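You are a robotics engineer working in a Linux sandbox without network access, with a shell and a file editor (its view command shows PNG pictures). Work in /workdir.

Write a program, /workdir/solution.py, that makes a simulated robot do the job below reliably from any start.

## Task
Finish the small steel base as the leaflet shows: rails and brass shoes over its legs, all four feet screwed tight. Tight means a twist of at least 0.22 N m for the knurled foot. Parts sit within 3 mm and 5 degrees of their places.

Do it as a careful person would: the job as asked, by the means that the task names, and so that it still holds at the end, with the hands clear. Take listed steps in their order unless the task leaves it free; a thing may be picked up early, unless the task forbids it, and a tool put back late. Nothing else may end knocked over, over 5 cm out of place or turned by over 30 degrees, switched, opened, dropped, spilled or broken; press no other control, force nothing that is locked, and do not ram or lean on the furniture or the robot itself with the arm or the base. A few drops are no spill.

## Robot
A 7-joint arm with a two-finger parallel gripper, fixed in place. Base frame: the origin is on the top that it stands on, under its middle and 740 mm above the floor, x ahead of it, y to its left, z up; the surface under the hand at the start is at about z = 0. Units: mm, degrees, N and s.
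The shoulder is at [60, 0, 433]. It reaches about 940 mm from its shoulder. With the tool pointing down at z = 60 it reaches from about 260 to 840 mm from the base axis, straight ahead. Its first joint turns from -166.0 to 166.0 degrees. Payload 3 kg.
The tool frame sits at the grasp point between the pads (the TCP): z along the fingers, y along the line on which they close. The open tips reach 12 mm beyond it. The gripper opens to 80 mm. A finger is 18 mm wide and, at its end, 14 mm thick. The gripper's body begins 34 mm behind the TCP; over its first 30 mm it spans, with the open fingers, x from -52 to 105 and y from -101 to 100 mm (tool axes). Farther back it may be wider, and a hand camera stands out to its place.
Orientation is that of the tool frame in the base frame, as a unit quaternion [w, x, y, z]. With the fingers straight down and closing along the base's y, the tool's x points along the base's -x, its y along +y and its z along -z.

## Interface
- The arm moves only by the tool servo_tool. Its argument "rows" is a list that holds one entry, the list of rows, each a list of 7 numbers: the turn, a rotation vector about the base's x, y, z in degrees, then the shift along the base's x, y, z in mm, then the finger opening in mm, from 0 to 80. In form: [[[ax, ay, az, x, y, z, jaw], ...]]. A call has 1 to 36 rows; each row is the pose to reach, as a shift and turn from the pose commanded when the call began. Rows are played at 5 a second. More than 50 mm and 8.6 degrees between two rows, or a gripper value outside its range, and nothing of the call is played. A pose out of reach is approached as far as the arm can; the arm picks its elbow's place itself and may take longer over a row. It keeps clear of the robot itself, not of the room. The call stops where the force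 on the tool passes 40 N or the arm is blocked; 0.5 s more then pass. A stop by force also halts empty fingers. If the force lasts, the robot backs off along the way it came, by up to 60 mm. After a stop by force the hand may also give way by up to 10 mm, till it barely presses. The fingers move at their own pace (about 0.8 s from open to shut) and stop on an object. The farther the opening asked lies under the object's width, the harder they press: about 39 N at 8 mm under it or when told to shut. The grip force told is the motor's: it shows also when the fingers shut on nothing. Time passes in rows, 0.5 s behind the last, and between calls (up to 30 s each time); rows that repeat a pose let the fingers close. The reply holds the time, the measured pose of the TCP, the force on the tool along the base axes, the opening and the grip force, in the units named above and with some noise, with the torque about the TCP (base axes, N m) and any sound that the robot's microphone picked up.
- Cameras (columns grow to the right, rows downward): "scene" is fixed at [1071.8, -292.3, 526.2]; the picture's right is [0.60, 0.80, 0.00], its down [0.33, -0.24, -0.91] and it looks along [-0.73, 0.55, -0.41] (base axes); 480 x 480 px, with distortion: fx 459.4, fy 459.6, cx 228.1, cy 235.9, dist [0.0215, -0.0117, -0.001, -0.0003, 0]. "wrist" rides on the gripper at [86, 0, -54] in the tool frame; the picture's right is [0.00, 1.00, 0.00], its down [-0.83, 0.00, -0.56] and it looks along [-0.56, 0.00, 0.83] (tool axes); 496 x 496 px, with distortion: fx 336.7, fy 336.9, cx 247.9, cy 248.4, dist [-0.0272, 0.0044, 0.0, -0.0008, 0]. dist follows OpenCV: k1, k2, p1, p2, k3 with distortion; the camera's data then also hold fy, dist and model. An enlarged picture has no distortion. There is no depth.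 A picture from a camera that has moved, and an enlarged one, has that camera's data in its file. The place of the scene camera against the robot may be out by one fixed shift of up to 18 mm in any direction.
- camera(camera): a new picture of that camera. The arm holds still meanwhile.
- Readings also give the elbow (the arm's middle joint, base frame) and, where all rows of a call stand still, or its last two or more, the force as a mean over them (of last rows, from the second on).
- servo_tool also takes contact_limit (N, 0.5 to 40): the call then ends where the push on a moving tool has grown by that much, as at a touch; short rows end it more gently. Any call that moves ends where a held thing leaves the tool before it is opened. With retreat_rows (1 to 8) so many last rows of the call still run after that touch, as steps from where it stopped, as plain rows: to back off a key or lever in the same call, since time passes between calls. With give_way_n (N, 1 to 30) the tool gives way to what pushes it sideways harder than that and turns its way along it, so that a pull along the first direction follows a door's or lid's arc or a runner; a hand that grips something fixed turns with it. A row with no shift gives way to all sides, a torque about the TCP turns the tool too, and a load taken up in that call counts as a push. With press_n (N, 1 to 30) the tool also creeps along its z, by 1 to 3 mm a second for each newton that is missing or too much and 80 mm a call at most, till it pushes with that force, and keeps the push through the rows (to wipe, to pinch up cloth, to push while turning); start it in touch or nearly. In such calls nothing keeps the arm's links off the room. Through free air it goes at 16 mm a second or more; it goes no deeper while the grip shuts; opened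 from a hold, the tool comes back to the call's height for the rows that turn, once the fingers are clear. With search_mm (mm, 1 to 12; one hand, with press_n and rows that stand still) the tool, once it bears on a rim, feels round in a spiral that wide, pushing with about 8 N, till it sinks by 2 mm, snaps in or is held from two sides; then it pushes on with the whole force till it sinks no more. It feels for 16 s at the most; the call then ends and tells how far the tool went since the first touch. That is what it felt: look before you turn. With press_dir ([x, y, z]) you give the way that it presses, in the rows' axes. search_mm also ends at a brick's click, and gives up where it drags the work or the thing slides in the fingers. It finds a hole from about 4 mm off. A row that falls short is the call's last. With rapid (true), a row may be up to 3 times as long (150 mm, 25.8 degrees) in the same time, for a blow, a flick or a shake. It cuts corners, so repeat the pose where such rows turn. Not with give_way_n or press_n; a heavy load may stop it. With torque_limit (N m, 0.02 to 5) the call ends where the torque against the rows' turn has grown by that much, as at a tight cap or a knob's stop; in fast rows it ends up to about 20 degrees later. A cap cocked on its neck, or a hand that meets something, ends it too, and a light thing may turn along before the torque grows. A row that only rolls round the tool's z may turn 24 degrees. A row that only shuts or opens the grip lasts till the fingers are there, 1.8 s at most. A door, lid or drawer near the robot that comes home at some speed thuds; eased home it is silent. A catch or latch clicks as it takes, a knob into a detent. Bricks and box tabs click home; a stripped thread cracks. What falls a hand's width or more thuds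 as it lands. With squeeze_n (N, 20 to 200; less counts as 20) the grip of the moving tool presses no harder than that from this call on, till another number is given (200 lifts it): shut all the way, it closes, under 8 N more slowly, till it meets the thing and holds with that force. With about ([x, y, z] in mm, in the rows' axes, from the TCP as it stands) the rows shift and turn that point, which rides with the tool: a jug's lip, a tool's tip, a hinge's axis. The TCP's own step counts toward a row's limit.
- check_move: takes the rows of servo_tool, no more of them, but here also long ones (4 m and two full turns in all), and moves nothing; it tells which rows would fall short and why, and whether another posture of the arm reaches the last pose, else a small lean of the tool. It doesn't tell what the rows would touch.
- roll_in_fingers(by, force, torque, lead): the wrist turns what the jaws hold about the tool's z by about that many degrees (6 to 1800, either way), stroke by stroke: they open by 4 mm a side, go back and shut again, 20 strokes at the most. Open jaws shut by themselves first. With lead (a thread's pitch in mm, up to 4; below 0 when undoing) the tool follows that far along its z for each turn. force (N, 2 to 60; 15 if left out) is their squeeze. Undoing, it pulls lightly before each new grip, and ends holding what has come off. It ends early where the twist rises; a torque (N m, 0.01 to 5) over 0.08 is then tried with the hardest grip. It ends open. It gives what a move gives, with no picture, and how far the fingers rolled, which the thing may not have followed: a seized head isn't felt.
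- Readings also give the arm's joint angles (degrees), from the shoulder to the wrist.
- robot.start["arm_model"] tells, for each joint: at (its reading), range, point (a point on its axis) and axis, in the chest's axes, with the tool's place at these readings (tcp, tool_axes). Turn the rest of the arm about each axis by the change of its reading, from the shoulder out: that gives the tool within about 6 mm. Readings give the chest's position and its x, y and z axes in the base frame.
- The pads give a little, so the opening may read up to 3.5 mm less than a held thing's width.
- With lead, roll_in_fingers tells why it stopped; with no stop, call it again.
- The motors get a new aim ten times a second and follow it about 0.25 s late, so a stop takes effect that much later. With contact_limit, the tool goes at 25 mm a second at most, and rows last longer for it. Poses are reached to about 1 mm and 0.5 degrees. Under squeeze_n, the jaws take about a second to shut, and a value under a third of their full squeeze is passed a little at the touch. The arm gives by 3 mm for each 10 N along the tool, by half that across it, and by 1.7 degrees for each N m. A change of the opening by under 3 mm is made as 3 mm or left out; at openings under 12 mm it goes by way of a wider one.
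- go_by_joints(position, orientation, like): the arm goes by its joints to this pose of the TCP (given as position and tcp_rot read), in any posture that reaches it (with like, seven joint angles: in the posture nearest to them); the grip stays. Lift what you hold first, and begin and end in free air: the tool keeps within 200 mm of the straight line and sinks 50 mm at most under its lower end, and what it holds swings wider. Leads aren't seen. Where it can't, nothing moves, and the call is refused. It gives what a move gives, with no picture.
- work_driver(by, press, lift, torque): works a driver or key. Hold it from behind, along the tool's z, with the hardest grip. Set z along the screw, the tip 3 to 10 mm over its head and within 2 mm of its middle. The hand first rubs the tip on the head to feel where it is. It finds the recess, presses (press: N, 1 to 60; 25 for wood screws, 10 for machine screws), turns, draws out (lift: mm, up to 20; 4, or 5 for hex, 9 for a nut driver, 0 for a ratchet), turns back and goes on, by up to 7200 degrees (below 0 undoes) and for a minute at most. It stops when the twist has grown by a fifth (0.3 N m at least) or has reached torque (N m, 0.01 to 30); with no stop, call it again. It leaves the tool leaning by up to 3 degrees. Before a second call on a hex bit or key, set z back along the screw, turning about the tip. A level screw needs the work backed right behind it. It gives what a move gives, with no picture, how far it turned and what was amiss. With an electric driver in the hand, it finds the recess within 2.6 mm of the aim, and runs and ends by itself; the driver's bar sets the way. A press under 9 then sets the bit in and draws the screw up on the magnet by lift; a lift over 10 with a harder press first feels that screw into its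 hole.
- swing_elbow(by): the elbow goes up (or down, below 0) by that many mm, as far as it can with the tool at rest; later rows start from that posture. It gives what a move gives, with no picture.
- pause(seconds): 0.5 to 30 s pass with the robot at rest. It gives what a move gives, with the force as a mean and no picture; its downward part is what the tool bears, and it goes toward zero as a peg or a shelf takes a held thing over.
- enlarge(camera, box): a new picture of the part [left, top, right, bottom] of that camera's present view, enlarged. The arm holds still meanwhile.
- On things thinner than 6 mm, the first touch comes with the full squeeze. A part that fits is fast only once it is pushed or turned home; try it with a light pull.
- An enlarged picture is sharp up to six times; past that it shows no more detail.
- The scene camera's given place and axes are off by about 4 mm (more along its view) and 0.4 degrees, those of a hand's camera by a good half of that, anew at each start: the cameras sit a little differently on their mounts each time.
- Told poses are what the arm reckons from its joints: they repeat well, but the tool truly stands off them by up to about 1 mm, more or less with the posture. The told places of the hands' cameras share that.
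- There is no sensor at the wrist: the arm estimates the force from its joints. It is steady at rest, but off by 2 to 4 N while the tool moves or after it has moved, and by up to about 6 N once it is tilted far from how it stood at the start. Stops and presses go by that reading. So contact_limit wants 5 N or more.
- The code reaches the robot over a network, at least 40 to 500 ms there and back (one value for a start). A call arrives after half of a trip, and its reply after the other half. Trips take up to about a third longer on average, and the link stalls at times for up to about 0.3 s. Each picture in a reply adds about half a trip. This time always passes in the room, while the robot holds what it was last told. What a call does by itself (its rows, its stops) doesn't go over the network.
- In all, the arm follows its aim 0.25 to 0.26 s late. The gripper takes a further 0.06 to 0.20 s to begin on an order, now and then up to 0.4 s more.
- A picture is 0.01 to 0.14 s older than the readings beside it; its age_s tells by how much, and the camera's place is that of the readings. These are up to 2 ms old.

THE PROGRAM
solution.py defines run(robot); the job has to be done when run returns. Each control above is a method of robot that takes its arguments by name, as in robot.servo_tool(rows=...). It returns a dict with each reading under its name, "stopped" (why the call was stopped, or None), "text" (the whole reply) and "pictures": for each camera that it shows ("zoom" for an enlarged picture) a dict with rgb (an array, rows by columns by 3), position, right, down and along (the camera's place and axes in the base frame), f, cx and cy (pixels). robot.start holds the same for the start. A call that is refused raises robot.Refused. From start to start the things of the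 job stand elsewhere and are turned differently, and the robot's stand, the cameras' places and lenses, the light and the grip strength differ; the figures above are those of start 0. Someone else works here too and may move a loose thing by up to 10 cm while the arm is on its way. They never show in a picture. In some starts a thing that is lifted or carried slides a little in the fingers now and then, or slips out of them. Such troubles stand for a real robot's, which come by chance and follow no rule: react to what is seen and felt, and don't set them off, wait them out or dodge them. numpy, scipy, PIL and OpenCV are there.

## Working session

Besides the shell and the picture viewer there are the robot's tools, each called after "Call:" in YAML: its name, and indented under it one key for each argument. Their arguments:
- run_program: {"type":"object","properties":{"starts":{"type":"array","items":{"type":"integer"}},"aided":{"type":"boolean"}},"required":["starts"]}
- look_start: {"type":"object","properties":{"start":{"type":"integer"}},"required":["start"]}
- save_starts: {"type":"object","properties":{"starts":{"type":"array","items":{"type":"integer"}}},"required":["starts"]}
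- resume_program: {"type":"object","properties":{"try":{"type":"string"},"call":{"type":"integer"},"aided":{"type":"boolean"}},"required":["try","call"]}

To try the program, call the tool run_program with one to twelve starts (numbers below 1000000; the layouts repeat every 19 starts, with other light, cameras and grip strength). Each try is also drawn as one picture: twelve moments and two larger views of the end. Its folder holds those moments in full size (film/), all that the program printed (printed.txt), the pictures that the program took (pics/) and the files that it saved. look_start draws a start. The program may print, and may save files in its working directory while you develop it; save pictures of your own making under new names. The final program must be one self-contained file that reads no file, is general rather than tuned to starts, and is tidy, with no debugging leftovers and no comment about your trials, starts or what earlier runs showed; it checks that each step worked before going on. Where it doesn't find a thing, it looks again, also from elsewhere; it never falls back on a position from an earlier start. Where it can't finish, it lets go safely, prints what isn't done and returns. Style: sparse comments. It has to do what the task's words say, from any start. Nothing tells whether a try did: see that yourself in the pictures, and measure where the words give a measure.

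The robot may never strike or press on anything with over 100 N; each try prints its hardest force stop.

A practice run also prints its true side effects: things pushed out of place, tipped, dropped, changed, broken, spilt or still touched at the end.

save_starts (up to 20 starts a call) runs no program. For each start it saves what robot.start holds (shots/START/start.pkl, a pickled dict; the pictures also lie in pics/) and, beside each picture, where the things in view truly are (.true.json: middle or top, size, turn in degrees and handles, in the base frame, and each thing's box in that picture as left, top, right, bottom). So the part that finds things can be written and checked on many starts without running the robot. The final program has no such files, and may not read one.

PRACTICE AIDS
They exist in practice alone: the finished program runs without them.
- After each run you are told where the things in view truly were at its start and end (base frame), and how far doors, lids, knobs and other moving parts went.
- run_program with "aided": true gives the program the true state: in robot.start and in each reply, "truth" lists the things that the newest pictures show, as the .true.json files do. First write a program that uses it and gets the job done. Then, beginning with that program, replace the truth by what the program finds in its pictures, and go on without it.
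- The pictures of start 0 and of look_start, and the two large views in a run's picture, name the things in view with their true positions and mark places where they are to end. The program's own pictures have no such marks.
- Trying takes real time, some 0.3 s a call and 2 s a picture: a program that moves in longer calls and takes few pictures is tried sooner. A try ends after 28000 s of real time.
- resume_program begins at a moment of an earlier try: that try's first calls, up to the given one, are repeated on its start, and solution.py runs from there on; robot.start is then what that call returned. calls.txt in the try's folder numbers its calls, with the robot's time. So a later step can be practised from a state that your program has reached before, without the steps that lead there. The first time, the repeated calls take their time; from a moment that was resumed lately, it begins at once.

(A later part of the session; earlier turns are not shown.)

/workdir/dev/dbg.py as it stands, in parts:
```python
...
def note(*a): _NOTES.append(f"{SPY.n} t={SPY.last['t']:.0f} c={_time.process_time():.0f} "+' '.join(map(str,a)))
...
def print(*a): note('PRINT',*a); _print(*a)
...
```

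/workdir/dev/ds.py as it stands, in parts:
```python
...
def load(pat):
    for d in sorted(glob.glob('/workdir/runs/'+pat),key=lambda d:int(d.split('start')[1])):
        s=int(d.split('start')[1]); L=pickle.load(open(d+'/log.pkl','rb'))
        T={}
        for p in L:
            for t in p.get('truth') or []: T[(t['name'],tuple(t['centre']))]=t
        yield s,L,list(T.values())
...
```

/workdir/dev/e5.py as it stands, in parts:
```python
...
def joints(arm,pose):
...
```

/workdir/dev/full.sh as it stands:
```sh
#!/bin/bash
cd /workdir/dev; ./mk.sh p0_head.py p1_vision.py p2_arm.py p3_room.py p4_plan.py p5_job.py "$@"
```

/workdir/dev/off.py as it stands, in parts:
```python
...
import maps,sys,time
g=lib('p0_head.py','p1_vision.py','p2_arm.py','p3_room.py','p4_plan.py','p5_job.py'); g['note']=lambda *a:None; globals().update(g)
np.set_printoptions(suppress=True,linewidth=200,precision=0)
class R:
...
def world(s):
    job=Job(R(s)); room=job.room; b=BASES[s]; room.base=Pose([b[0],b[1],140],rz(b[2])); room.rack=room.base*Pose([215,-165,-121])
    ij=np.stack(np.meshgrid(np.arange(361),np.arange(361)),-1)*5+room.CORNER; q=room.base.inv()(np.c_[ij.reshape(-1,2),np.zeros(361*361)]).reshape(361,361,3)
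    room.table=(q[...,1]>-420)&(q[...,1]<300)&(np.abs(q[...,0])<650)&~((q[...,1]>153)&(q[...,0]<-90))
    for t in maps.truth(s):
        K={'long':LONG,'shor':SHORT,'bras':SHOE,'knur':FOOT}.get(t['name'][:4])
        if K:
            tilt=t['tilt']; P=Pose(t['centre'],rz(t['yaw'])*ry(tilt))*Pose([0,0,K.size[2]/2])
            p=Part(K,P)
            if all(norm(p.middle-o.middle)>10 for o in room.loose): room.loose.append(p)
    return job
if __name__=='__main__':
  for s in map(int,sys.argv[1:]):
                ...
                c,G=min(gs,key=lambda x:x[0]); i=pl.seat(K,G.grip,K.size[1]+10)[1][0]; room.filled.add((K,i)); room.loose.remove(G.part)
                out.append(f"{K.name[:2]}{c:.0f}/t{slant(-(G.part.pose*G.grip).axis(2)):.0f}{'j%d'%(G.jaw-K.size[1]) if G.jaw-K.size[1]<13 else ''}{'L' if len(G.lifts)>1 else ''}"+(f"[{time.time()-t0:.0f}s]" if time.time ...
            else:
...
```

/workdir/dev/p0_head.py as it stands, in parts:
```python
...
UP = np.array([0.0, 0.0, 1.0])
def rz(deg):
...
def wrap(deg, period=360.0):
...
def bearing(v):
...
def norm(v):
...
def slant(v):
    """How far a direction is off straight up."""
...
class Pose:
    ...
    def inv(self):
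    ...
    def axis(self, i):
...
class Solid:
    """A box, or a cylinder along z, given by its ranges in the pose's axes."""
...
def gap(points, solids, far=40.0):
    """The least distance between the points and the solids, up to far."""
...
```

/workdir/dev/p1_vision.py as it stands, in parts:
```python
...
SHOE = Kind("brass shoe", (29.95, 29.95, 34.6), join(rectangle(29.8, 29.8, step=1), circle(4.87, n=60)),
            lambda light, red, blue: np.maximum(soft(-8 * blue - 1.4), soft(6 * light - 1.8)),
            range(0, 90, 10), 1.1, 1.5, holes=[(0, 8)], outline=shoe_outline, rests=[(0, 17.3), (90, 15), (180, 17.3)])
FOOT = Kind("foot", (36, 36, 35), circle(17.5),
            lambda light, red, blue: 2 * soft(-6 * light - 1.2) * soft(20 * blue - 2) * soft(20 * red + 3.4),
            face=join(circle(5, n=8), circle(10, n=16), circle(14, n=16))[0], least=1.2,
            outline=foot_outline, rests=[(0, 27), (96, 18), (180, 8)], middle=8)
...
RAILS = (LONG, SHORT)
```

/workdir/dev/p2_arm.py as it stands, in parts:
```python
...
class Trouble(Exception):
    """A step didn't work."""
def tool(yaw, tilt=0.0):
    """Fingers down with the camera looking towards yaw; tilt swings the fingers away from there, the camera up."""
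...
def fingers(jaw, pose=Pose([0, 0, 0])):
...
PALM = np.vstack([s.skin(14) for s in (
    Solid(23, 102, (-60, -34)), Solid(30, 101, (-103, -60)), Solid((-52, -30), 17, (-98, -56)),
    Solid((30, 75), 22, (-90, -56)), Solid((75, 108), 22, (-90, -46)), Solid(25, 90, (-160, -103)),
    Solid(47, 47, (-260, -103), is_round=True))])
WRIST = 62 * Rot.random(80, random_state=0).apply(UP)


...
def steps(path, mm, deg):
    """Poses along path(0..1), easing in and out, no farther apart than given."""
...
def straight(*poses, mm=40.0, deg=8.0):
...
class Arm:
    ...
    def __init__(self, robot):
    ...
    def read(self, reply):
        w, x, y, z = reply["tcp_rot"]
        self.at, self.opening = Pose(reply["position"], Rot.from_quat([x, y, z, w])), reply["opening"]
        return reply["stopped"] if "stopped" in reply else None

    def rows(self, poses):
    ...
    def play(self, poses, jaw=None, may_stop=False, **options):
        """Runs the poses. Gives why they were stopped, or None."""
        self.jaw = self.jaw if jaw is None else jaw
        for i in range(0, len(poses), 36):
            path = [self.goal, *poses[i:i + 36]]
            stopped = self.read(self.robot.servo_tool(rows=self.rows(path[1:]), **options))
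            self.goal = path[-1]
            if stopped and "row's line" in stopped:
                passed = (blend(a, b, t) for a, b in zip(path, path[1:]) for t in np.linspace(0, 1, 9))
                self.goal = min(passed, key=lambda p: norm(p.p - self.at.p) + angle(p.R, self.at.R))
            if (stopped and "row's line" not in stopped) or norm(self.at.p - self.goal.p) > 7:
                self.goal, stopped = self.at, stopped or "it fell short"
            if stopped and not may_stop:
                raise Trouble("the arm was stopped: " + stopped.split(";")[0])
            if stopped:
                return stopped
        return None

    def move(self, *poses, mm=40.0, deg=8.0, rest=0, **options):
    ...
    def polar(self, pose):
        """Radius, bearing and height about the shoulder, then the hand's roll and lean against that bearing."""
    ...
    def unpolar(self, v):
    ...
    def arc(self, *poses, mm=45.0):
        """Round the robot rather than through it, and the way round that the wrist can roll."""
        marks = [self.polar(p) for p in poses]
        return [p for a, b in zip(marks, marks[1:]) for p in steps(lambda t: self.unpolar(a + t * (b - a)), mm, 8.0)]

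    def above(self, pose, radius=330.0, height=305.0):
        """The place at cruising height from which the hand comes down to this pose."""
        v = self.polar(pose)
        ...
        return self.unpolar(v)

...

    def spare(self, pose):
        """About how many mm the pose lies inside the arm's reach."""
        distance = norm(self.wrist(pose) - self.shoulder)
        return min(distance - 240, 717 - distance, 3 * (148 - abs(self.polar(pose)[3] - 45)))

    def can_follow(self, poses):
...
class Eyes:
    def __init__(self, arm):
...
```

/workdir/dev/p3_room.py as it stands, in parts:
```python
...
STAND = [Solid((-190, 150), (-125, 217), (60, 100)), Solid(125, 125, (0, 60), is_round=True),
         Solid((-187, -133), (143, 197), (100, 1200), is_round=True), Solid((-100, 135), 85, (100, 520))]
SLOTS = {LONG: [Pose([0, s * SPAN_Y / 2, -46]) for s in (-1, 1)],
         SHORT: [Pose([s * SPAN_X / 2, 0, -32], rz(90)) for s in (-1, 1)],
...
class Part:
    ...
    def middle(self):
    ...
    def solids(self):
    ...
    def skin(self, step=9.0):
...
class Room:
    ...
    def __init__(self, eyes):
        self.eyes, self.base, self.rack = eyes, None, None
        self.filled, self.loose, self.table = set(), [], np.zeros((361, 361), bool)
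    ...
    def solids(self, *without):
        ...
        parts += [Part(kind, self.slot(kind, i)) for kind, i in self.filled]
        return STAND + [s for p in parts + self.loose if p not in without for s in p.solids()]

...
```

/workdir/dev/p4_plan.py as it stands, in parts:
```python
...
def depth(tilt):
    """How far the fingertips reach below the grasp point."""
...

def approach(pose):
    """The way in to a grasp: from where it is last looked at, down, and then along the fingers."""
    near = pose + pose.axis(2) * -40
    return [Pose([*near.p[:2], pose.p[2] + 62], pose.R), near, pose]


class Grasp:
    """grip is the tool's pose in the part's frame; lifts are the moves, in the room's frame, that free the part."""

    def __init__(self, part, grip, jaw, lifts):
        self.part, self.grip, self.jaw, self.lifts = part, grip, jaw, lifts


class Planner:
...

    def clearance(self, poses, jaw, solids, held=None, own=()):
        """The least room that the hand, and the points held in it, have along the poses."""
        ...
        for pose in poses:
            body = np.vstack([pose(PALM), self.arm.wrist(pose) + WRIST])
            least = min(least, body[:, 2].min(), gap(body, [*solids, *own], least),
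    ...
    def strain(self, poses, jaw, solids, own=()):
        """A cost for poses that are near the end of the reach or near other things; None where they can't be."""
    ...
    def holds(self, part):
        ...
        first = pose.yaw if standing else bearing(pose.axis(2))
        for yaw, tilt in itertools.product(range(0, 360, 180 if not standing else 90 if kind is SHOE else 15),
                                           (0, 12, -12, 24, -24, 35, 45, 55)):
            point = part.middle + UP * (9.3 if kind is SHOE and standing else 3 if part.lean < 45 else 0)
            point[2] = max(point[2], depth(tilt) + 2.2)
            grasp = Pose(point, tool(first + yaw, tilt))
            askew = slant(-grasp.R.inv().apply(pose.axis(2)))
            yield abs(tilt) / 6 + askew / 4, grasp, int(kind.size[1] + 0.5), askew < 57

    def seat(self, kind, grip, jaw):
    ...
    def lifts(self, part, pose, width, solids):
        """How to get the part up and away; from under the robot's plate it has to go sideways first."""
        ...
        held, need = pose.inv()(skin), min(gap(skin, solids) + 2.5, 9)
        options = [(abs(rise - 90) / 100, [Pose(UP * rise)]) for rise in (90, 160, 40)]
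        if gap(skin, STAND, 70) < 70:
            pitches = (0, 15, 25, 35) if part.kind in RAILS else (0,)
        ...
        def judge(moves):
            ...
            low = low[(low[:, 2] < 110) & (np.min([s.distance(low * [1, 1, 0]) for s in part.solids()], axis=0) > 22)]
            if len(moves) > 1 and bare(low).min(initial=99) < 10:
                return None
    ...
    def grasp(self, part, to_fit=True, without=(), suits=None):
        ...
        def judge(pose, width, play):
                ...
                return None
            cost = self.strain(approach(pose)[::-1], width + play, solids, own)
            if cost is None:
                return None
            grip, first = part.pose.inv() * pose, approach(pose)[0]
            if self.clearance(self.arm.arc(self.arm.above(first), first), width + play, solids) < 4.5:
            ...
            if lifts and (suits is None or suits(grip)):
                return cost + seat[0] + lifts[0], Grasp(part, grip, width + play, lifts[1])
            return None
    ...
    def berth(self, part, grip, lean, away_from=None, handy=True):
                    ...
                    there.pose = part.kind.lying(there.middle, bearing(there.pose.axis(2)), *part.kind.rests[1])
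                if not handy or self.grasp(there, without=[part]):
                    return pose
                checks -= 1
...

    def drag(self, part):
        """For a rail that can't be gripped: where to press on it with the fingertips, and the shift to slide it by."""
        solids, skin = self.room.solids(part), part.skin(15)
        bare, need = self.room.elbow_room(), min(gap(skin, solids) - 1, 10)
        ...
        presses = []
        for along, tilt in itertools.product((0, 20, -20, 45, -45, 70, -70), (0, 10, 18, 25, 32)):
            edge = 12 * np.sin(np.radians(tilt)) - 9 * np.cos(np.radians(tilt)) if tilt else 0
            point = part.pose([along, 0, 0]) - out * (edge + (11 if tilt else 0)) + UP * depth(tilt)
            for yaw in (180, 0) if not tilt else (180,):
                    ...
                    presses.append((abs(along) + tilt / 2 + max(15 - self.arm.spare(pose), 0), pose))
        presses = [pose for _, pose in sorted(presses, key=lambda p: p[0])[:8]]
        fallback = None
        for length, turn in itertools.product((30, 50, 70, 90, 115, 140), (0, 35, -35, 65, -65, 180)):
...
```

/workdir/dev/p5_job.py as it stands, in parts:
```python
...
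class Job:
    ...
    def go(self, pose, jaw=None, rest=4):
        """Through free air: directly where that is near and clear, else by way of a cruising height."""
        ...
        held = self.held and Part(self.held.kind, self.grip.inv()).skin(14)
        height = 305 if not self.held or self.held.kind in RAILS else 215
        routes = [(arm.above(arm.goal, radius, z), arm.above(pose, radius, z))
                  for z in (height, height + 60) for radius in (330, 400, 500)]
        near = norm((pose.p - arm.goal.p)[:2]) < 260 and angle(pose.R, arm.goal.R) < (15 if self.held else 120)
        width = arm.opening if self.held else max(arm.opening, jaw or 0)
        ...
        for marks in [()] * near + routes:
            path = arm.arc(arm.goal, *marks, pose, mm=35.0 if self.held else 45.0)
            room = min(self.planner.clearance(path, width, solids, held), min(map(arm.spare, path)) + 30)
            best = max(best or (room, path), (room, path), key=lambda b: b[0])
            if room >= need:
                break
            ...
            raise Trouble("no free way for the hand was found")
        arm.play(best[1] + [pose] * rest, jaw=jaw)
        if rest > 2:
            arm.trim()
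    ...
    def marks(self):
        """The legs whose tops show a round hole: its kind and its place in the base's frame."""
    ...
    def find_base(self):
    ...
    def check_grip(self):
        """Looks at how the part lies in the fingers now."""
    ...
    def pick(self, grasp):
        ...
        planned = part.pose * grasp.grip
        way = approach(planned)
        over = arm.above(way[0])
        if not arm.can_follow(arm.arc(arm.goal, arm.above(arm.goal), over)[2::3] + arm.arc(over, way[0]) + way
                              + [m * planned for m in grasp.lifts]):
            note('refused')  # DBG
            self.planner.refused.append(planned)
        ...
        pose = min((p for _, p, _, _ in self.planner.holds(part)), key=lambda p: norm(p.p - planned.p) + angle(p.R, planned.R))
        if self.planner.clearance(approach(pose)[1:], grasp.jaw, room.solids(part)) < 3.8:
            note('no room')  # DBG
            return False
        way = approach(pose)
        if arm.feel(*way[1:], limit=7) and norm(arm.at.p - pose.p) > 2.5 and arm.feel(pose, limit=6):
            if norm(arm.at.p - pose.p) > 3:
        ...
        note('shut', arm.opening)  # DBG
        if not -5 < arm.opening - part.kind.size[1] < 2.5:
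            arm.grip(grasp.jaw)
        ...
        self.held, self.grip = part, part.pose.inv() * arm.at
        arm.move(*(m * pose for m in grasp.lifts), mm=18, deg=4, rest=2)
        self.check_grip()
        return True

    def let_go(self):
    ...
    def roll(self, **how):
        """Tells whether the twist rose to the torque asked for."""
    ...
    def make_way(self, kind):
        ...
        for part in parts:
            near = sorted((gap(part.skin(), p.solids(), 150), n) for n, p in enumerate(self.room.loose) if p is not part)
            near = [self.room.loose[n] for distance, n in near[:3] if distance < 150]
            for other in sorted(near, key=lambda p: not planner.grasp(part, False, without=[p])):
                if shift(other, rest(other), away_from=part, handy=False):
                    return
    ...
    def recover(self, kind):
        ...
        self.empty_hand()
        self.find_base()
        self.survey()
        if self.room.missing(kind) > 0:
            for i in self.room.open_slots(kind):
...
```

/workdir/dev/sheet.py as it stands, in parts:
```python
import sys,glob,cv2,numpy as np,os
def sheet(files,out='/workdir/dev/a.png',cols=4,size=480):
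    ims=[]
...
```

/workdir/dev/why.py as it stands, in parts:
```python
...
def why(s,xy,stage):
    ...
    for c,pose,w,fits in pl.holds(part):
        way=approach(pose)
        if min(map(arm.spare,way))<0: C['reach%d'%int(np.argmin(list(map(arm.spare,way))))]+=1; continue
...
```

```bash
cd /workdir/dev
python3 - <<'E'
import re
def sub(f,a,b,n=1):
    s=open(f).read(); assert s.count(a)>=1,(f,a); open(f,'w').write(s.replace(a,b) if n==0 else s.replace(a,b,n))
f='p2_arm.py'
sub(f,'''WRIST = 62 * Rot.random(80, random_state=0).apply(UP)
''','''WRIST = np.vstack([52 * Rot.random(50, random_state=y).apply(UP) + [0, y - 6, 0] for y in (0, 42, 84)])
UPPER_ARM, FOREARM, FOLDED = 326.6, 392.8, 214.0
''')
sub(f,'''        return [p for a, b in zip(marks, marks[1:]) for p in steps(lambda t: self.unpolar(a + t * (b - a)), mm, 8.0)]
''','''        return [self.unfold(p, FOLDED) for a, b in zip(marks, marks[1:])
                for p in steps(lambda t: self.unpolar(a + t * (b - a)), mm, 8.0)]

    def unfold(self, pose, distance=FOLDED + 12):
        """The pose, moved outward where the arm can't fold that far."""
        while norm(self.wrist(pose) - self.shoulder) < distance:
            pose = pose + rz(bearing(pose.p - self.shoulder)).apply([3.0, 0, 0])
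        return pose
''')
sub(f,'''        return min(distance - 240, 717 - distance, 3 * (148 - abs(self.polar(pose)[3] - 45)))
''','''        return min(1.5 * (distance - FOLDED), UPPER_ARM + FOREARM - 2 - distance, 3 * (148 - abs(self.polar(pose)[3] - 45)))

    def posture(self, pose):
        """The joint angles for the pose, roughly, with the elbow straight up."""
        w, a, b = self.wrist(pose) - self.shoulder, UPPER_ARM, FOREARM
        d, z = norm(w), rz(-bearing(w)).apply(pose.axis(2))
        lift, fold = np.degrees(np.arccos(np.clip([(a * a + d * d - b * b) / (2 * a * d),
                                                   (a * a + b * b - d * d) / (2 * a * b)], -1, 1)))
        shoulder, elbow = slant(w) - lift - 14.6, 206.7 - fold
        wrist = 180 - shoulder - elbow - np.degrees(np.arctan2(z[0], -z[2]))
        return np.array([bearing(w), shoulder, 0, elbow, 0, wrist, -self.polar(pose)[3]])

    def cruise(self, path, jaw=None):
        """Plays a path that ends high up, and there brings back the elbow, which wanders as the hand rolls."""
        stopped = self.play(path, jaw, may_stop=True)
        if stopped and (stopped != FELL_SHORT or self.at.p[2] < CRUISE - 30):
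            raise Trouble("the arm was stopped: " + stopped.split(";")[0])
        like = self.posture(path[-1])
        if stopped or np.abs(self.joints - like)[[0, 2]].max() > 22:
            try:
                reply = self.robot.go_by_joints(position=path[-1].p.tolist(), like=like.tolist(),
                                                orientation=np.roll(path[-1].R.as_quat(), 1).tolist())
                note('unwind', stopped, self.joints.round(), reply['joint angles'])  # DBG
                stopped = self.read(reply)
                self.goal = self.at if stopped else path[-1]
            except self.robot.Refused:
                note('unwind refused', self.joints.round())  # DBG
                pass
        if stopped:
            raise Trouble("the arm was stopped: " + stopped.split(";")[0])
''')
sub(f,'''        return reply["stopped"] if "stopped" in reply else None
''','''        self.joints = np.array(reply["joint angles"])
        return reply["stopped"] if "stopped" in reply else None
''')
sub(f,'stopped or "it fell short"','stopped or FELL_SHORT')
sub(f,'radius=330.0, height=305.0','radius=330.0, height=CRUISE')
sub(f,'UPPER_ARM, FOREARM, FOLDED = 326.6, 392.8, 214.0\n','UPPER_ARM, FOREARM, FOLDED, CRUISE = 326.6, 392.8, 214.0, 305.0\nFELL_SHORT = "it fell short"\n')
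sub(f,'''    def spare(self, pose):''','''    def body(self, pose):
        """Points all over the hand, less its fingers, and the wrist."""
        return np.vstack([pose(PALM), self.wrist(pose) + rz(bearing(pose.p - self.shoulder)).apply(WRIST)])

    def spare(self, pose):''')

f='p3_room.py'
sub(f,'''SLOTS = {''','''BEHIND = [((-520, -80), (150, 400), (-140, 130)), (1500, (370, 500), (-140, 1000))]  # kept free for the leaflet and the wall
SLOTS = {''')
sub(f,'self.eyes, self.base, self.rack = eyes, None, None','self.eyes, self.base, self.rack, self.fixed = eyes, None, None, list(STAND)')
sub(f,'return STAND + [s for p in parts','return self.fixed + [s for p in parts')

f='p4_plan.py'
sub(f,'''def approach(pose):
    """The way in to a grasp: from where it is last looked at, down, and then along the fingers."""
    near = pose + pose.axis(2) * -40
    return [Pose([*near.p[:2], pose.p[2] + 62], pose.R), near, pose]


''','')
sub(f,'''    def __init__(self, part, grip, jaw, lifts):
        self.part, self.grip, self.jaw, self.lifts = part, grip, jaw, lifts
''','''    def __init__(self, part, grip, width, jaw, lifts):
        self.part, self.grip, self.width, self.jaw, self.lifts = part, grip, width, jaw, lifts
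''')
sub(f,'''    def clearance(self''','''    def approach(self, pose):
        """The way in to a grasp: from where it is last looked at, down, and then along the fingers."""
        near = pose + pose.axis(2) * -38
        look = Pose([*near.p[:2], pose.p[2] + 62], pose.R)
        return [self.arm.unfold(look), self.arm.unfold(near, FOLDED + 3), pose]

    def clearance(self''')
sub(f,'body = np.vstack([pose(PALM), self.arm.wrist(pose) + WRIST])','body = self.arm.body(pose)')
sub(f,'''        for yaw, tilt in itertools.product(range(0, 360, 180 if not standing else 90 if kind is SHOE else 15),
                                           (0, 12, -12, 24, -24, 35, 45, 55)):
            point = part.middle + UP * (9.3 if kind is SHOE and standing else 3 if part.lean < 45 else 0)
            point[2] = max(point[2], depth(tilt) + 2.2)
            grasp = Pose(point, tool(first + yaw, tilt))
            askew = slant(-grasp.R.inv().apply(pose.axis(2)))
            yield abs(tilt) / 6 + askew / 4, grasp, int(kind.size[1] + 0.5), askew < 57
''','''        for yaw, tilt in itertools.product(range(0, 360, 15 if standing else 90), (0, 12, -12, 24, -24, 35, 45, 55)):
            endwise = not standing and yaw % 180 > 0
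            corner = np.radians(abs(wrap(yaw, 90))) if kind is SHOE else 0
            point = pose([0, 0, -kind.size[2] / 2]) if endwise else part.middle
            point[2] = max(part.middle[2] + (9.3 if kind is SHOE and standing else 3 * (part.lean < 45)), depth(tilt) + 2.2)
            grasp = Pose(point, tool(first + yaw, tilt))
            askew = slant(-grasp.R.inv().apply(pose.axis(2)))
            width = kind.size[2] + 2 if endwise else kind.size[1] * (np.cos(corner) + np.sin(corner))
            cost = abs(tilt) / 6 + askew / 4 + 8 * endwise + 14 * corner
            yield cost, grasp, int(width + 0.5), askew < 57 and not corner
''')
sub(f,'''        options = [(abs(rise - 90) / 100, [Pose(UP * rise)]) for rise in (90, 160, 40)]
''','''        options = [(abs(rise - 90) / 100, [Pose(self.arm.unfold(pose + UP * z).p - pose.p) for z in (25, rise)])
                   for rise in (90, 160, 40)]
        options += [(2 + back / 40, [Pose(UP * 6), *(Pose(p.p - pose.p) for p in (aside, self.arm.unfold(aside + UP * 70)))])
                    for back in (25, 50) for aside in [pose + UP * 6 + pose.axis(2) * -back] if slant(-pose.axis(2)) > 20]
''')
sub(f,'if len(moves) > 1 and bare(low).min(initial=99) < 10:','if len(moves) > 2 and bare(low).min(initial=99) < 10:')
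sub(f,'cost = self.strain(approach(pose)[::-1], width + play, solids, own)','way = self.approach(pose)\n            cost = self.strain(way[::-1], width + play, solids, own)')
sub(f,'part.pose.inv() * pose, approach(pose)[0]','part.pose.inv() * pose, way[0]')
sub(f,'Grasp(part, grip, width + play, lifts[1])','Grasp(part, grip, width, width + play, lifts[1])')
sub(f,'''    def drag(self, part):''','''    def drag(self, part, without=()):''')
sub(f,'solids, skin = self.room.solids(part), part.skin(15)','solids, skin = self.room.solids(part, *without), part.skin(15)')
sub(f,'(0, 10, 18, 25, 32)','(0, 8, 13, 17, 21, 26)')
sub(f,'(edge + (11 if tilt else 0))','(edge + min(tilt, 14))')
sub(f,'for _, pose in sorted(presses, key=lambda p: p[0])[:8]]','''for _, pose in sorted(presses, key=lambda p: p[0])
                   if self.strain([pose, pose + UP * 50], 50, solids) is not None][:8]''')
sub(f,'without=[part])\n                if after and after[0] < 12:','without=[part, *without])\n                if after and after[0] < 12:')
s=open(f).read()
s=s.rstrip('\n')+'''

    def blockers(self, part):
        """The loose parts that have to go before this one can be got at."""
        def free(without):
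            return self.grasp(part, False, without) or (part.kind in RAILS and self.drag(part, without))

        gaps = {p: gap(part.skin(), p.solids(), 160) for p in self.room.loose if p is not part}
        near = sorted((p for p in gaps if gaps[p] < 160), key=lambda p: -gaps[p])
        if not free(near):
            return []
        for other in list(near):
            if free([p for p in near if p is not other]):
                near.remove(other)
        return near[::-1]


'''
open(f,'w').write(s)

f='p5_job.py'
sub(f,'''        height = 305 if not self.held or self.held.kind in RAILS else 215
        routes = [(arm.above(arm.goal, radius, z), arm.above(pose, radius, z))
                  for z in (height, height + 60) for radius in (330, 400, 500)]
''','''        routes = [(arm.above(arm.goal, radius, z), arm.above(pose, radius, z))
                  for z in (CRUISE, CRUISE + 60) for radius in (330, 400, 500)]
''')
sub(f,'(15 if self.held else 120)','(15 if self.held else 60)')
sub(f,'''            best = max(best or (room, path), (room, path), key=lambda b: b[0])
''','''            best = max(best or (room, marks), (room, marks), key=lambda b: b[0])
''')
sub(f,'''            path = arm.arc(arm.goal, *marks, pose, mm=35.0 if self.held else 45.0)
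''','''            path = arm.arc(arm.goal, *marks, pose)
''')
sub(f,'''        arm.play(best[1] + [pose] * rest, jaw=jaw)
''','''        pace = 35.0 if self.held else 45.0
        for mark in best[1]:
            arm.cruise(arm.arc(arm.goal, mark, mm=pace), jaw)
        arm.play(arm.arc(arm.goal, pose, mm=pace) + [pose] * rest, jaw=jaw)
''')
sub(f,'''        way = approach(planned)
        over = arm.above(way[0])
        if not arm.can_follow(arm.arc(arm.goal, arm.above(arm.goal), over)[2::3] + arm.arc(over, way[0]) + way
                              + [m * planned for m in grasp.lifts]):
''','''        way = self.planner.approach(planned)
        self.go(arm.above(way[0]), jaw=grasp.jaw, rest=0)
        if not arm.can_follow(arm.arc(arm.goal, way[0]) + straight(*way, *(m * planned for m in grasp.lifts))):
''')
sub(f,'''        if self.planner.clearance(approach(pose)[1:], grasp.jaw, room.solids(part)) < 3.8:
            note('no room')  # DBG
            return False
        way = approach(pose)
''','''        way = self.planner.approach(pose)
        if self.planner.clearance(way[1:], grasp.jaw, room.solids(part)) < 3.8:
            note('no room')  # DBG
            return False
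''')
sub(f,"if not -5 < arm.opening - part.kind.size[1] < 2.5:","if not part.kind.size[1] - 6 < arm.opening < grasp.width + 2.5:")
sub(f,'''        arm.move(*(m * pose for m in grasp.lifts), mm=18, deg=4, rest=2)
        self.check_grip()
''','''        arm.move(*(m * pose for m in grasp.lifts), mm=18, deg=4, rest=2)
        if grasp.width < part.kind.size[1] + 1:
            self.check_grip()
''')
sub(f,'''            near = sorted((gap(part.skin(), p.solids(), 150), n) for n, p in enumerate(self.room.loose) if p is not part)
            near = [self.room.loose[n] for distance, n in near[:3] if distance < 150]
            for other in sorted(near, key=lambda p: not planner.grasp(part, False, without=[p])):
''','''            for other in planner.blockers(part):
''')
sub(f,'''        self.find_base()
        rings =''','''        self.find_base()
        room.fixed += [Solid(*ranges, room.base) for ranges in BEHIND]
        rings =''')
sub('off.py',"room.rack=room.base*","room.fixed+=[Solid(*r,room.base) for r in BEHIND]; room.rack=room.base*")
sub('off.py',"if len(G.lifts)>1","if len(G.lifts)>2")
sub('off.py',"""            if all(norm(p.middle-o.middle)>10 for o in room.loose): room.loose.append(p)
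""","""            if all(norm(p.middle-o.middle)>10 for o in room.loose): room.loose.append(p)
    if s==18: room.loose+=[Part(SHOE,Pose([177,188,34.6],rz(25))),Part(FOOT,Pose([175,90,35]))]
""")
sub('why.py',"way=approach(pose)","way=pl.approach(pose)")
E
time (seq 0 18 | xargs -P2 -n1 python3 off.py)
```

```text
1 lo4/t10 lo5/t10 sh2/t10 MOVE sh 0 [ 467. -296.    7.] [3s] sh3/t10 br1/t0 br1/t0 br3/t0 br8/t12 fo2/t0 fo2/t0 fo11/t24 fo30/t12
0 lo14/t10L[10s] lo19/t10L[6s] sh0/t10 sh1/t10 br0/t0 br1/t0 br11/t12 FAIL brass shoe [array([246., 240.,  17.])] fo1/t0 fo3/t0 fo4/t0 fo11/t24
3 lo14/t10L[9s] lo15/t10L[4s] sh1/t10 sh2/t10 br0/t0 br1/t0 br2/t0 br8/t12 fo1/t0 fo0/t0 fo12/t0 FAIL foot [array([179., 225.,  28.])]
2 lo19/t10L[18s] lo19/t10L[5s] sh1/t10 MOVE sh 0 [527. 473.   7.] [3s] sh24/t20 br1/t0 br6/t12 br11/t24 br12/t0j9 fo1/t0 fo4/t0 fo4/t0 fo15/t24
4 lo6/t10 lo12/t10j9 MOVE sh 0 [ 317. -207.    7.] [2s] sh2/t10 MOVE sh 0 [ 362. -168.    7.] [6s] sh28/t0 br1/t0 br2/t0 br31/t35L MOVE br 0 [692. 240.  17.] [4s] br3/t0 fo0/t0 fo1/t0 fo1/t0 fo2/t0
5 lo2/t10 lo15/t10 sh3/t10 sh14/t0 br0/t0 br20/t24 br9/t0 MOVE br 0 [507.  18.  17.] [3s] br24/t45 fo0/t0 fo0/t0 fo25/t55 FAIL foot [array([215.,  41.,  28.])]
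6 lo2/t10 FAIL long walnut rail [array([800., 362.,   7.])] sh2/t10 DRAG t0 sp279 [-49. -49.   0.] [6s] sh3/t10 br0/t0 br1/t0 br8/t12 br22/t45 fo2/t0 fo3/t0 fo15/t24 fo18/t24
7 lo2/t10 DRAG t26 sp20 [-66. -61.   0.] [3s] lo3/t10 sh3/t10 MOVE sh 0 [ 543. -158.    7.] [1s] sh3/t10 br0/t0 br11/t24 br25/t35 br39/t35L fo0/t0 fo0/t0 fo29/t35 MOVE fo 108 [276. 276.  18.] [12s] fo40/t45
8 lo5/t10 lo7/t10 sh2/t10 DRAG t0 sp177 [-45. -54.   0.] [6s] sh2/t10 br12/t12 br29/t55L br30/t35 br16/t12 fo0/t0 fo0/t0 fo13/t24 FAIL foot [array([273.,  85.,  30.])]
10 lo6/t10 MOVE lo 0 [614. 455.   7.] [3s] lo2/t10 sh3/t10 br1/t0 br0/t0 br3/t0 MOVE br 0 [227. 293.  17.] [3s] br4/t0 fo1/t0 fo4/t0 fo14/t24 MOVE fo 0 [255. 275.  27.] [9s] fo2/t0
9 lo21/t10L[5s] MOVE lo 0 [145. 350.   7.] [30s] lo10/t10L[6s] sh13/t0 MOVE sh 0 [622. 420.   7.] [2s] sh7/t0 br1/t0 br1/t0 br6/t12 MOVE br 0 [342. 201.  17.] [2s] br12/t24 fo0/t0 fo0/t0 fo1/t0 fo4/t0
12 lo7/t10 DRAG t13 sp27 [-27. -13.   0.] [1s] lo9/t10 sh3/t10 MOVE sh 0 [ 531. -168.    7.] [2s] sh3/t10 br1/t0 br2/t0 br3/t0 MOVE br 0 [436. 427.  17.] [1s] br2/t0 fo1/t0 fo2/t0 fo14/t12 fo23/t24
13 lo11/t30 DRAG t13 sp4 [-68. -15.   0.] [3s] lo2/t10 sh3/t10 MOVE sh 0 [ 265. -287.    7.] [4s] sh18/t0 br1/t0 br2/t0 br6/t12 MOVE br 0 [572.  10.  17.] [1s] br8/t12 fo0/t0 fo0/t0 fo24/t55 MOVE fo 96 [493.  39.  19.] [5s] fo47/t45
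11 lo18/t30L MOVE lo 0 [157. 321.   7.] [63s] lo21/t40L[5s] sh1/t10 sh12/t0 br0/t0 br1/t0 br7/t12 MOVE br 0 [358. 209.  17.] [2s] br6/t0 fo0/t0 fo1/t0 fo4/t0 fo10/t0
14 lo2/t10 DRAG t8 sp13 [-22. -20.   0.] [1s] lo8/t10 sh3/t10 MOVE sh 0 [ 554. -148.    7.] [3s] sh3/t10 br0/t0 br7/t12 br36/t45L MOVE fo 0 [235. 282.  27.] [6s] MOVE br 0 [390.  -6.  17.] [3s] br2/t0 fo0/t0 fo0/t0 fo1/t0 fo19/t12
16 lo2/t10 MOVE lo 0 [ 663. -407.    7.] [2s] lo1/t10 sh6/t10 sh7/t10 br1/t0 br3/t0 br13/t24 br34/t55L fo0/t0 fo2/t0 fo11/t24 MOVE fo 96 [ 402. -104.   19.] [1s] fo40/t45
17 lo2/t10 FAIL long walnut rail [array([819., 345.,   7.])] sh2/t10 DRAG t0 sp255 [-52. -47.   0.] [5s] sh3/t10 br0/t0 br1/t0 br3/t0 MOVE br 0 [512. 236.  17.] [3s] br34/t35 fo0/t0 fo1/t0 fo16/t35 MOVE fo 96 [321. 221.  19.] [2s] fo31/t45
18 lo3/t10 DRAG t17 sp17 [-57. -40.   0.] [2s] lo4/t10 sh3/t10 FAIL short maple rail [array([407.,  21.,   7.])] br0/t0 br23/t45L br28/t55L br32/t45L fo0/t0 fo0/t0 fo1/t0 FAIL foot [array([175.,  90.,  27.])]
15 MOVE lo 0 [-18. 340.   7.] [13s] lo9/t20 MOVE lo 0 [162. 350.   7.] [98s] lo19/t30L[7s] sh1/t10 sh6/t0 br1/t0 br4/t0 br6/t12 br12/t0j9 fo0/t0 fo1/t0 fo1/t0 fo14/t0
real	5m39.740s
user	10m1.104s
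sys	0m1.194s
```

```bash
cd /workdir/dev; ./full.sh
```

```text
(no output)
```

Call:
run_program:
  starts: [4]
  aided: true

```text
start 4: the program ran to its end; ended at 2253 s after 1009 calls; force stops 0; side effects: none; picture: runs/015_start4/film.png
truly, at the start (base frame, mm): long walnut rail middle [694.0, 106.0, 7.0], turned -92.0 degrees; long walnut rail middle [763.0, 105.0, 7.0], turned -90.0 degrees; short maple rail middle [312.0, -43.0, 7.0], turned -90.0 degrees; short maple rail middle [242.0, -107.0, 7.0], turned -93.0 degrees; brass leg shoe middle [567.0, 165.0, 17.0], turned -125.0 degrees; brass leg shoe middle [450.0, 289.0, 17.0], turned -65.0 degrees; brass leg shoe middle [576.0, 300.0, 17.0], turned 107.0 degrees; brass leg shoe middle [508.0, 173.0, 17.0], turned -153.0 degrees; knurled foot middle [299.0, 295.0, 18.0], turned 95.0 degrees; knurled foot middle [573.0, 244.0, 18.0], turned -83.0 degrees; knurled foot middle [391.0, 312.0, 18.0], turned 7.0 degrees; knurled foot middle [231.0, 264.0, 18.0], turned -137.0 degrees; small steel base middle [500.0, 25.0, 70.0], turned 180.0 degrees
truly, at the end (base frame, mm): long walnut rail middle [699.0, 131.0, 7.0], turned -75.0 degrees; long walnut rail middle [501.0, -54.0, 87.0], turned -180.0 degrees; short maple rail middle [312.0, -43.0, 7.0], turned -90.0 degrees; short maple rail middle [242.0, -107.0, 7.0], turned -93.0 degrees; brass leg shoe middle [567.0, 165.0, 17.0], turned -125.0 degrees; brass leg shoe middle [450.0, 289.0, 17.0], turned -65.0 degrees; brass leg shoe middle [576.0, 300.0, 17.0], turned 107.0 degrees; brass leg shoe middle [508.0, 173.0, 17.0], turned -153.0 degrees; knurled foot middle [299.0, 295.0, 18.0], turned 95.0 degrees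; knurled foot middle [573.0, 244.0, 18.0], turned -83.0 degrees; knurled foot middle [391.0, 312.0, 18.0], turned 7.0 degrees; knurled foot middle [231.0, 264.0, 18.0], turned -137.0 degrees; small steel base middle [500.0, 26.0, 70.0], turned -180.0 degrees
the long walnut rail isn't where it was; looking again
the long walnut rail wasn't made out in the fingers; looking again
the long walnut rail didn't go onto its leg; looking again
the long walnut rail didn't go onto its leg; looking again
the long walnut rail wasn't made out in the fingers; looking again
the long walnut rail wasn't made out in the fingers; looking again
the long walnut rail wasn't made out in the fingers; looking again
the long walnut rail wasn't made out in the fingers; looking again
the long walnut rail wasn't made out in the fingers; looking again
the long walnut rail wasn't made out in the fingers; looking again
the long walnut rail wasn't made out in the fingers; looking again
the long walnut rail wasn't made out in the fingers; looking again
the long walnut rail wasn't made out in the fingers; looking again
the long walnut rail wasn't made out in the fingers; looking again
the long walnut rail wasn't made out in the fingers; looking again
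the long walnut rail wasn't made out in the fingers; looking again
the long walnut rail wasn't made out in the fingers; looking again
Not done: 1 x long walnut rail not fitted, 2 x short maple rail not fitted, 4 x brass shoe not fitted, 4 x foot not fitted, 4 x foot not screwed tight
```

```bash
cd /workdir/runs/015_start4; grep -v " hole " notes.txt | head -130 | cut -c1-200; tail -2 notes.txt
```

```text
4 t=12 c=0 unwind None [  45.  -39.  -19.  127.  -20.   58. -165.] [18.0, -36.6, 0.2, 128.0, -0.1, 54.4, -179.9]
23 t=42 c=2 unwind None [ 14.  23. -26. 110.  13.  50. -13.] [-9.6, 20.6, -0.2, 110.0, 0.0, 49.4, -4.3]
37 t=64 c=4 calib 9 [-0.07 -0.21  0.05  0.62 -1.33 -4.63]
41 t=81 c=4 unwind None [  38.  -51.  -21.  132.  -28.   64. -158.] [6.1, -45.9, -1.7, 133.7, -2.2, 58.1, -178.1]
50 t=88 c=7 identify long walnut rail 0.66 [761. 105.   7.]
50 t=88 c=7 identify long walnut rail 0.78 [761. 105.  12.]
51 t=88 c=7 identify long walnut rail 0.96 [694. 107.   7.]
52 t=88 c=9 identify short maple rail 1.0 [311. -42.   7.]
53 t=88 c=10 identify short maple rail 1.0 [ 242. -105.    7.]
54 t=88 c=10 identify brass shoe 27 0.9 [509. 174.  17.] 90
55 t=88 c=11 identify brass shoe 5 0.68 [567. 167.  17.] 90
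56 t=88 c=11 identify brass shoe 39 0.9 [576. 302.  17.] 90
57 t=88 c=11 identify brass shoe 40 0.85 [450. 291.  17.] 0
58 t=88 c=12 identify foot 28 1.0 [573. 245.  27.] 2
59 t=88 c=12 identify foot 28 1.0 [391. 313.  27.] 3
60 t=88 c=12 identify foot 34 1.0 [235. 265.  27.] 1
61 t=88 c=13 identify foot 34 1.0 [301. 295.  27.] 1
64 t=102 c=17 identify brass shoe 60 0.95 [505. 173.  14.] 0
65 t=102 c=17 identify brass shoe 50 0.9 [576. 300.  14.] 0
66 t=102 c=18 identify brass shoe 34 0.82 [568. 166.  17.] 0
67 t=102 c=18 identify foot 24 1.0 [390. 313.  27.] 2
67 t=102 c=18 FOUND [('long ', 761, 105, 12, 3), ('long ', 694, 107, 7, 0), ('short', 311, -42, 7, 0), ('short', 242, -105, 7, 0), ('brass', 450, 289, 17, 0), ('foot', 572, 244, 27, 2), ('foot', 231, 
67 t=102 c=19 PICK long walnut rail [761. 105.  12.] 3 grip [-57.   0.   1.] tilt 7 jaw 53 lifts 2
73 t=119 c=19 locate long walnut rail 0.88 [ 0.1 -0.  -1.2]
73 t=119 c=19 locate long walnut rail 0.13 [-0.6  0.9  0.1]
73 t=119 c=19 PRINT the long walnut rail isn't where it was; looking again
86 t=138 c=22 identify long walnut rail 0.26 [764. 103.  12.]
86 t=138 c=22 identify long walnut rail 0.28 [763. 103.  13.]
87 t=138 c=22 identify long walnut rail 0.98 [775.  57.   7.]
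88 t=138 c=24 identify brass shoe 11 0.71 [568. 165.  17.] 0
89 t=138 c=25 identify brass shoe 7 0.69 [568. 167.  17.] 0
89 t=138 c=25 PICK long walnut rail [775.  57.   7.] 0 grip [-57.  -0.   1.] tilt 10 jaw 58 lifts 2
95 t=154 c=25 locate long walnut rail 0.86 [ 0.7 -1.3 -0.4]
97 t=163 c=25 shut 43.7
99 t=165 c=25 grip 0.98 [-1.32  0.46  0.87] 0.7
109 t=186 c=26 SLOT 1 180 [array([-0.1,  0.5,  0. ]), array([-0.3,  0.4,  0. ])]
113 t=194 c=26 grip 0.91 [ 0.6  -0.2  -0.87] 0.8
114 t=197 c=26 over [-0.17  0.08 64.32] -0.06
115 t=203 c=26 sink -0.9 of 60.0 [-0.27 -0.15]
116 t=203 c=27 grip lost 0.55
116 t=203 c=27 PRINT the long walnut rail wasn't made out in the fingers; looking again
118 t=210 c=27 SET DOWN 0 [ 325. -233.   16.]
120 t=213 c=27 unwind None [ 16. -12. -24. 150.  -8.  51.  -2.] [-7.9, -11.1, 0.3, 150.1, -1.5, 50.9, -6.7]
129 t=239 c=27 unwind None [  32.  -49.  -18.  133.  -23.   62. -162.] [6.1, -46.1, -1.6, 133.7, -2.2, 58.4, -178.0]
138 t=245 c=32 identify brass shoe 16 0.75 [568. 167.  17.] 90
138 t=245 c=35 PICK long walnut rail [ 375. -204.    7.] 0 grip [-57.   0.   3.] tilt 30 jaw 58 lifts 3
141 t=262 c=35 unwind None [-52. -12.  25. 152. -24.  58. -43.] [-41.2, -11.5, 13.6, 151.3, -26.3, 59.5, -40.8]
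145 t=266 c=35 locate long walnut rail 0.92 [0.3 0.2 0.4]
147 t=275 c=35 shut 43.7
149 t=278 c=35 grip 1.0 [-1.   -0.12  1.39] 1.1
152 t=286 c=35 unwind None [-24.  -2.  25. 139.   2.  72.  -1.] [-2.5, -1.7, 2.9, 138.4, 1.4, 72.7, -0.4]
158 t=294 c=35 SLOT 1 180 [array([-0. ,  0.5,  0.3]), array([-0.1,  0.6,  0.3])]
162 t=302 c=36 grip 0.85 [1.03 0.19 0.14] 0.5
163 t=306 c=36 over [-0.18 -0.24 64.39] -0.15
164 t=312 c=36 sink -0.6 of 60.0 [0.1  0.02]
165 t=312 c=37 grip 0.86 [ 6.71 -0.28  7.09] 2.8
167 t=320 c=38 grip 0.88 [-7.3   0.55 -6.73] 2.4
173 t=329 c=39 SLOT 1 180 [array([-0.5, -0.4, -0.8]), array([-0.3, -0.5, -0.8])]
177 t=337 c=40 grip 0.84 [ 1.68 -0.21  0.66] 0.2
178 t=341 c=40 over [-0.02  0.19 64.64] 0.21
179 t=343 c=40 sink 57.2 of 60.0 [-0.32 -0.1 ]
181 t=356 c=40 sink -0.6 of 60.0 [0.28 0.3 ]
182 t=356 c=41 grip 0.81 [7.62 0.17 5.44] 2.3
184 t=364 c=42 grip 0.82 [ 7.36  0.83 -1.19] 4.6
192 t=378 c=43 SLOT 1 180 [array([ 0.7, -0.2,  0.6]), array([1. , 0.9, 0.6])]
196 t=386 c=44 grip 0.79 [-0.67 -0.72  3.97] 2.6
197 t=390 c=44 over [ 0.35 -0.41 64.39] -0.09
198 t=392 c=44 sink 59.0 of 60.0 [ 0.65 -0.24]
200 t=401 c=44 sink 58.9 of 60.0 [ 0.55 -0.54]
201 t=402 c=44 sink 58.9 of 60.0 [ 0.65 -0.44]
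203 t=411 c=44 sink 58.9 of 60.0 [0.75 0.16]
204 t=412 c=44 sink 58.8 of 60.0 [0.85 0.16]
206 t=415 c=45 grip 0.78 [ 0.44 -0.14 -0.02] 0.4
206 t=415 c=45 PRINT the long walnut rail didn't go onto its leg; looking again
208 t=421 c=45 SET DOWN 0 [ 343. -223.   19.]
218 t=448 c=45 unwind None [  34.  -49.  -18.  132.  -24.   63. -161.] [6.1, -46.0, -1.6, 133.6, -2.2, 58.4, -178.4]
227 t=454 c=51 identify brass shoe 24 0.8 [568. 166.  17.] 90
227 t=454 c=53 PICK long walnut rail [ 375. -204.    7.] 1 grip [-45.   0.   2.] tilt 20 jaw 58 lifts 3
230 t=471 c=53 unwind None [-53. -17.  24. 156. -15.  50. -50.] [-46.6, -16.1, 16.6, 155.5, -18.1, 50.2, -47.8]
234 t=475 c=53 locate long walnut rail 0.76 [ 0.2 -0.6 -0.5]
236 t=484 c=53 shut 43.7
238 t=487 c=54 grip 0.72 [-4.    0.19  0.18] 0.4
240 t=492 c=54 unwind None [-50. -16.  20. 155. -16.  51. -50.] [-42.1, -14.9, 12.2, 154.4, -18.3, 51.6, -47.6]
242 t=497 c=54 unwind None [-27.  -6.  27. 142.   3.  62.  -2.] [-6.1, -5.2, 6.8, 142.4, 0.8, 62.3, -0.3]
250 t=510 c=54 SLOT 1 180 [array([-0.3,  0.5,  0.5]), array([-0.2,  0.5,  0.5])]
254 t=518 c=55 grip 0.84 [ 0.44  0.33 -0.2 ] 0.2
255 t=521 c=55 over [ 0.03  0.21 64.  ] -0.28
256 t=523 c=56 sink 58.8 of 60.0 [ 0.84 -0.16]
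258 t=532 c=56 sink 58.5 of 60.0 [ 0.54 -0.26]
259 t=534 c=56 sink 58.4 of 60.0 [ 0.54 -0.26]
261 t=542 c=56 sink 58.2 of 60.0 [0.44 0.24]
262 t=544 c=56 sink 58.1 of 60.0 [0.44 0.24]
264 t=546 c=57 grip 0.82 [-0.11 -0.36 -0.18] 0.2
272 t=560 c=57 SLOT 1 180 [array([ 0.1, -0.5, -0.7]), array([ 0. , -0.4, -0.7])]
276 t=568 c=58 grip 0.83 [-0.04 -0.08  0.13] 0.1
277 t=572 c=58 over [-0.03 -0.19 64.3 ] -0.09
278 t=574 c=58 sink 58.8 of 60.0 [ 0.27 -0.3 ]
280 t=582 c=58 sink 58.5 of 60.0 [ 0.47 -0.5 ]
281 t=584 c=58 sink 58.5 of 60.0 [ 0.57 -0.5 ]
283 t=592 c=58 sink 58.7 of 60.0 [0.27 0.3 ]
284 t=594 c=58 sink 58.6 of 60.0 [0.37 0.3 ]
286 t=597 c=59 grip 0.82 [0.41 0.04 0.2 ] 0.8
294 t=611 c=59 SLOT 1 180 [array([ 0.2,  0. , -0.2]), array([-0. ,  0. , -0.2])]
298 t=619 c=61 grip 0.77 [ 0.11  0.03 -0.19] 0.5
299 t=622 c=61 over [-0.01  0.53 64.64] 0.41
300 t=624 c=61 sink 59.5 of 60.0 [-0.51 -0.12]
302 t=633 c=61 sink 59.3 of 60.0 [-0.11 -0.52]
303 t=634 c=61 sink 59.3 of 60.0 [-0.11 -0.52]
305 t=643 c=61 sink 59.2 of 60.0 [-0.31 -0.42]
306 t=645 c=61 sink 59.1 of 60.0 [-0.31 -0.42]
308 t=648 c=62 grip 0.77 [-1.42  0.16 -0.79] 0.4
308 t=648 c=62 PRINT the long walnut rail didn't go onto its leg; looking again
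310 t=653 c=62 SET DOWN 0 [ 358. -204.   17.]
320 t=680 c=62 unwind None [  35.  -50.  -19.  132.  -26.   63. -160.] [6.0, -46.0, -1.5, 133.6, -2.2, 58.4, -178.4]
329 t=686 c=67 identify brass shoe 20 0.75 [566. 163.  14.] 0
330 t=686 c=67 identify brass shoe 7 0.69 [568. 166.  17.] 0
330 t=686 c=68 PICK long walnut rail [ 400. -179.    8.] 2 grip [-57.   0.   1.] tilt 9 jaw 58 lifts 2
336 t=704 c=68 locate long walnut rail 0.73 [-0.9 -0.8 -1.3]
338 t=712 c=68 shut 43.7
340 t=715 c=69 grip 0.78 [-10.3    0.27  -0.07] 0.6
343 t=724 c=69 unwind None [-37. -11.  38. 147.   8.  52.  -7.] [-0.5, -8.6, 0.7, 147.3, 0.5, 50.7, -0.4]
351 t=738 c=69 SLOT 1 180 [array([-0.5,  0.3,  0.4]), array([-0.5,  0.2,  0.4])]
355 t=746 c=70 grip 0.93 [-4.32 -0.39 -1.69] 0.5
356 t=749 c=70 over [ 0.13 -0.36 63.76] -0.24
357 t=755 c=70 sink -0.4 of 60.0 [-0.27 -0.16]
358 t=755 c=71 grip lost 0.68
358 t=755 c=71 PRINT the long walnut rail wasn't made out in the fingers; looking again
360 t=762 c=71 SET DOWN 0 [775.  -1.  16.]
378 t=794 c=77 identify brass shoe 24 0.8 [568. 167.  17.] 90
378 t=794 c=77 PICK long walnut rail [775.  70.   7.] 0 grip [-57.   0.   1.] tilt 10 jaw 58 lifts 2
1009 t=2253 c=168 PRINT Not done: 1 x long walnut rail not fitted, 2 x short maple rail not fitted, 4 x brass shoe not fitted, 4 x foot not fitted, 4 x foot not screwed tight
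1009 t=2253 c=168 real 2028
```

```bash
cd /workdir/dev
cat > lg.py <<'E'
from ds import *
import cv2,sys
def log(run):
    L=pickle.load(open(glob.glob(f'/workdir/runs/{run}')[0]+'/log.pkl','rb'))
    for p in L: p['rgb']=cv2.imdecode(p['rgb'],1)
    return {p['n']:p for p in L}
def tile(ims,cols=3,size=496,out='/workdir/dev/a.png'):
    ims=[cv2.resize(np.ascontiguousarray(i[...,::-1]),(size,size),interpolation=cv2.INTER_AREA) for i in ims]
    while len(ims)%cols: ims.append(ims[0]*0)
    cv2.imwrite(out,np.vstack([np.hstack(ims[i:i+cols]) for i in range(0,len(ims),cols)]))
def label(im,t):
    im=np.ascontiguousarray(im).copy(); cv2.putText(im,str(t),(4,18),0,0.6,(255,0,0),2); return im
if __name__=='__main__':
    L=log(sys.argv[1]); tile([label(L[int(n)]['rgb'],n) for n in sys.argv[4:]],int(sys.argv[2]),int(sys.argv[3]))
E
python3 lg.py 015_start4 4 400 50 54 55 66 99 113 116 165 238 254 340 355; python3 -c "
from lg import *
L=log('015_start4')
for t in L[238]['truth'][:3]: print(t)"
```

```text
{'name': 'long walnut rail', 'centre': [694.0, 106.0, 7.0], 'size': [306.0, 44.0, 14.0], 'yaw': -92.0, 'tilt': 0, 'foot_top_z': [0.0, 14.0]}
{'name': 'long walnut rail', 'centre': [405.0, -186.0, 130.0], 'size': [306.0, 44.0, 14.0], 'yaw': -150.0, 'tilt': 0, 'foot_top_z': [123.0, 138.0]}
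{'name': 'short maple rail', 'centre': [312.0, -43.0, 7.0], 'size': [216.0, 44.0, 14.0], 'yaw': -90.0, 'tilt': 0, 'foot_top_z': [0.0, 14.0]}
```

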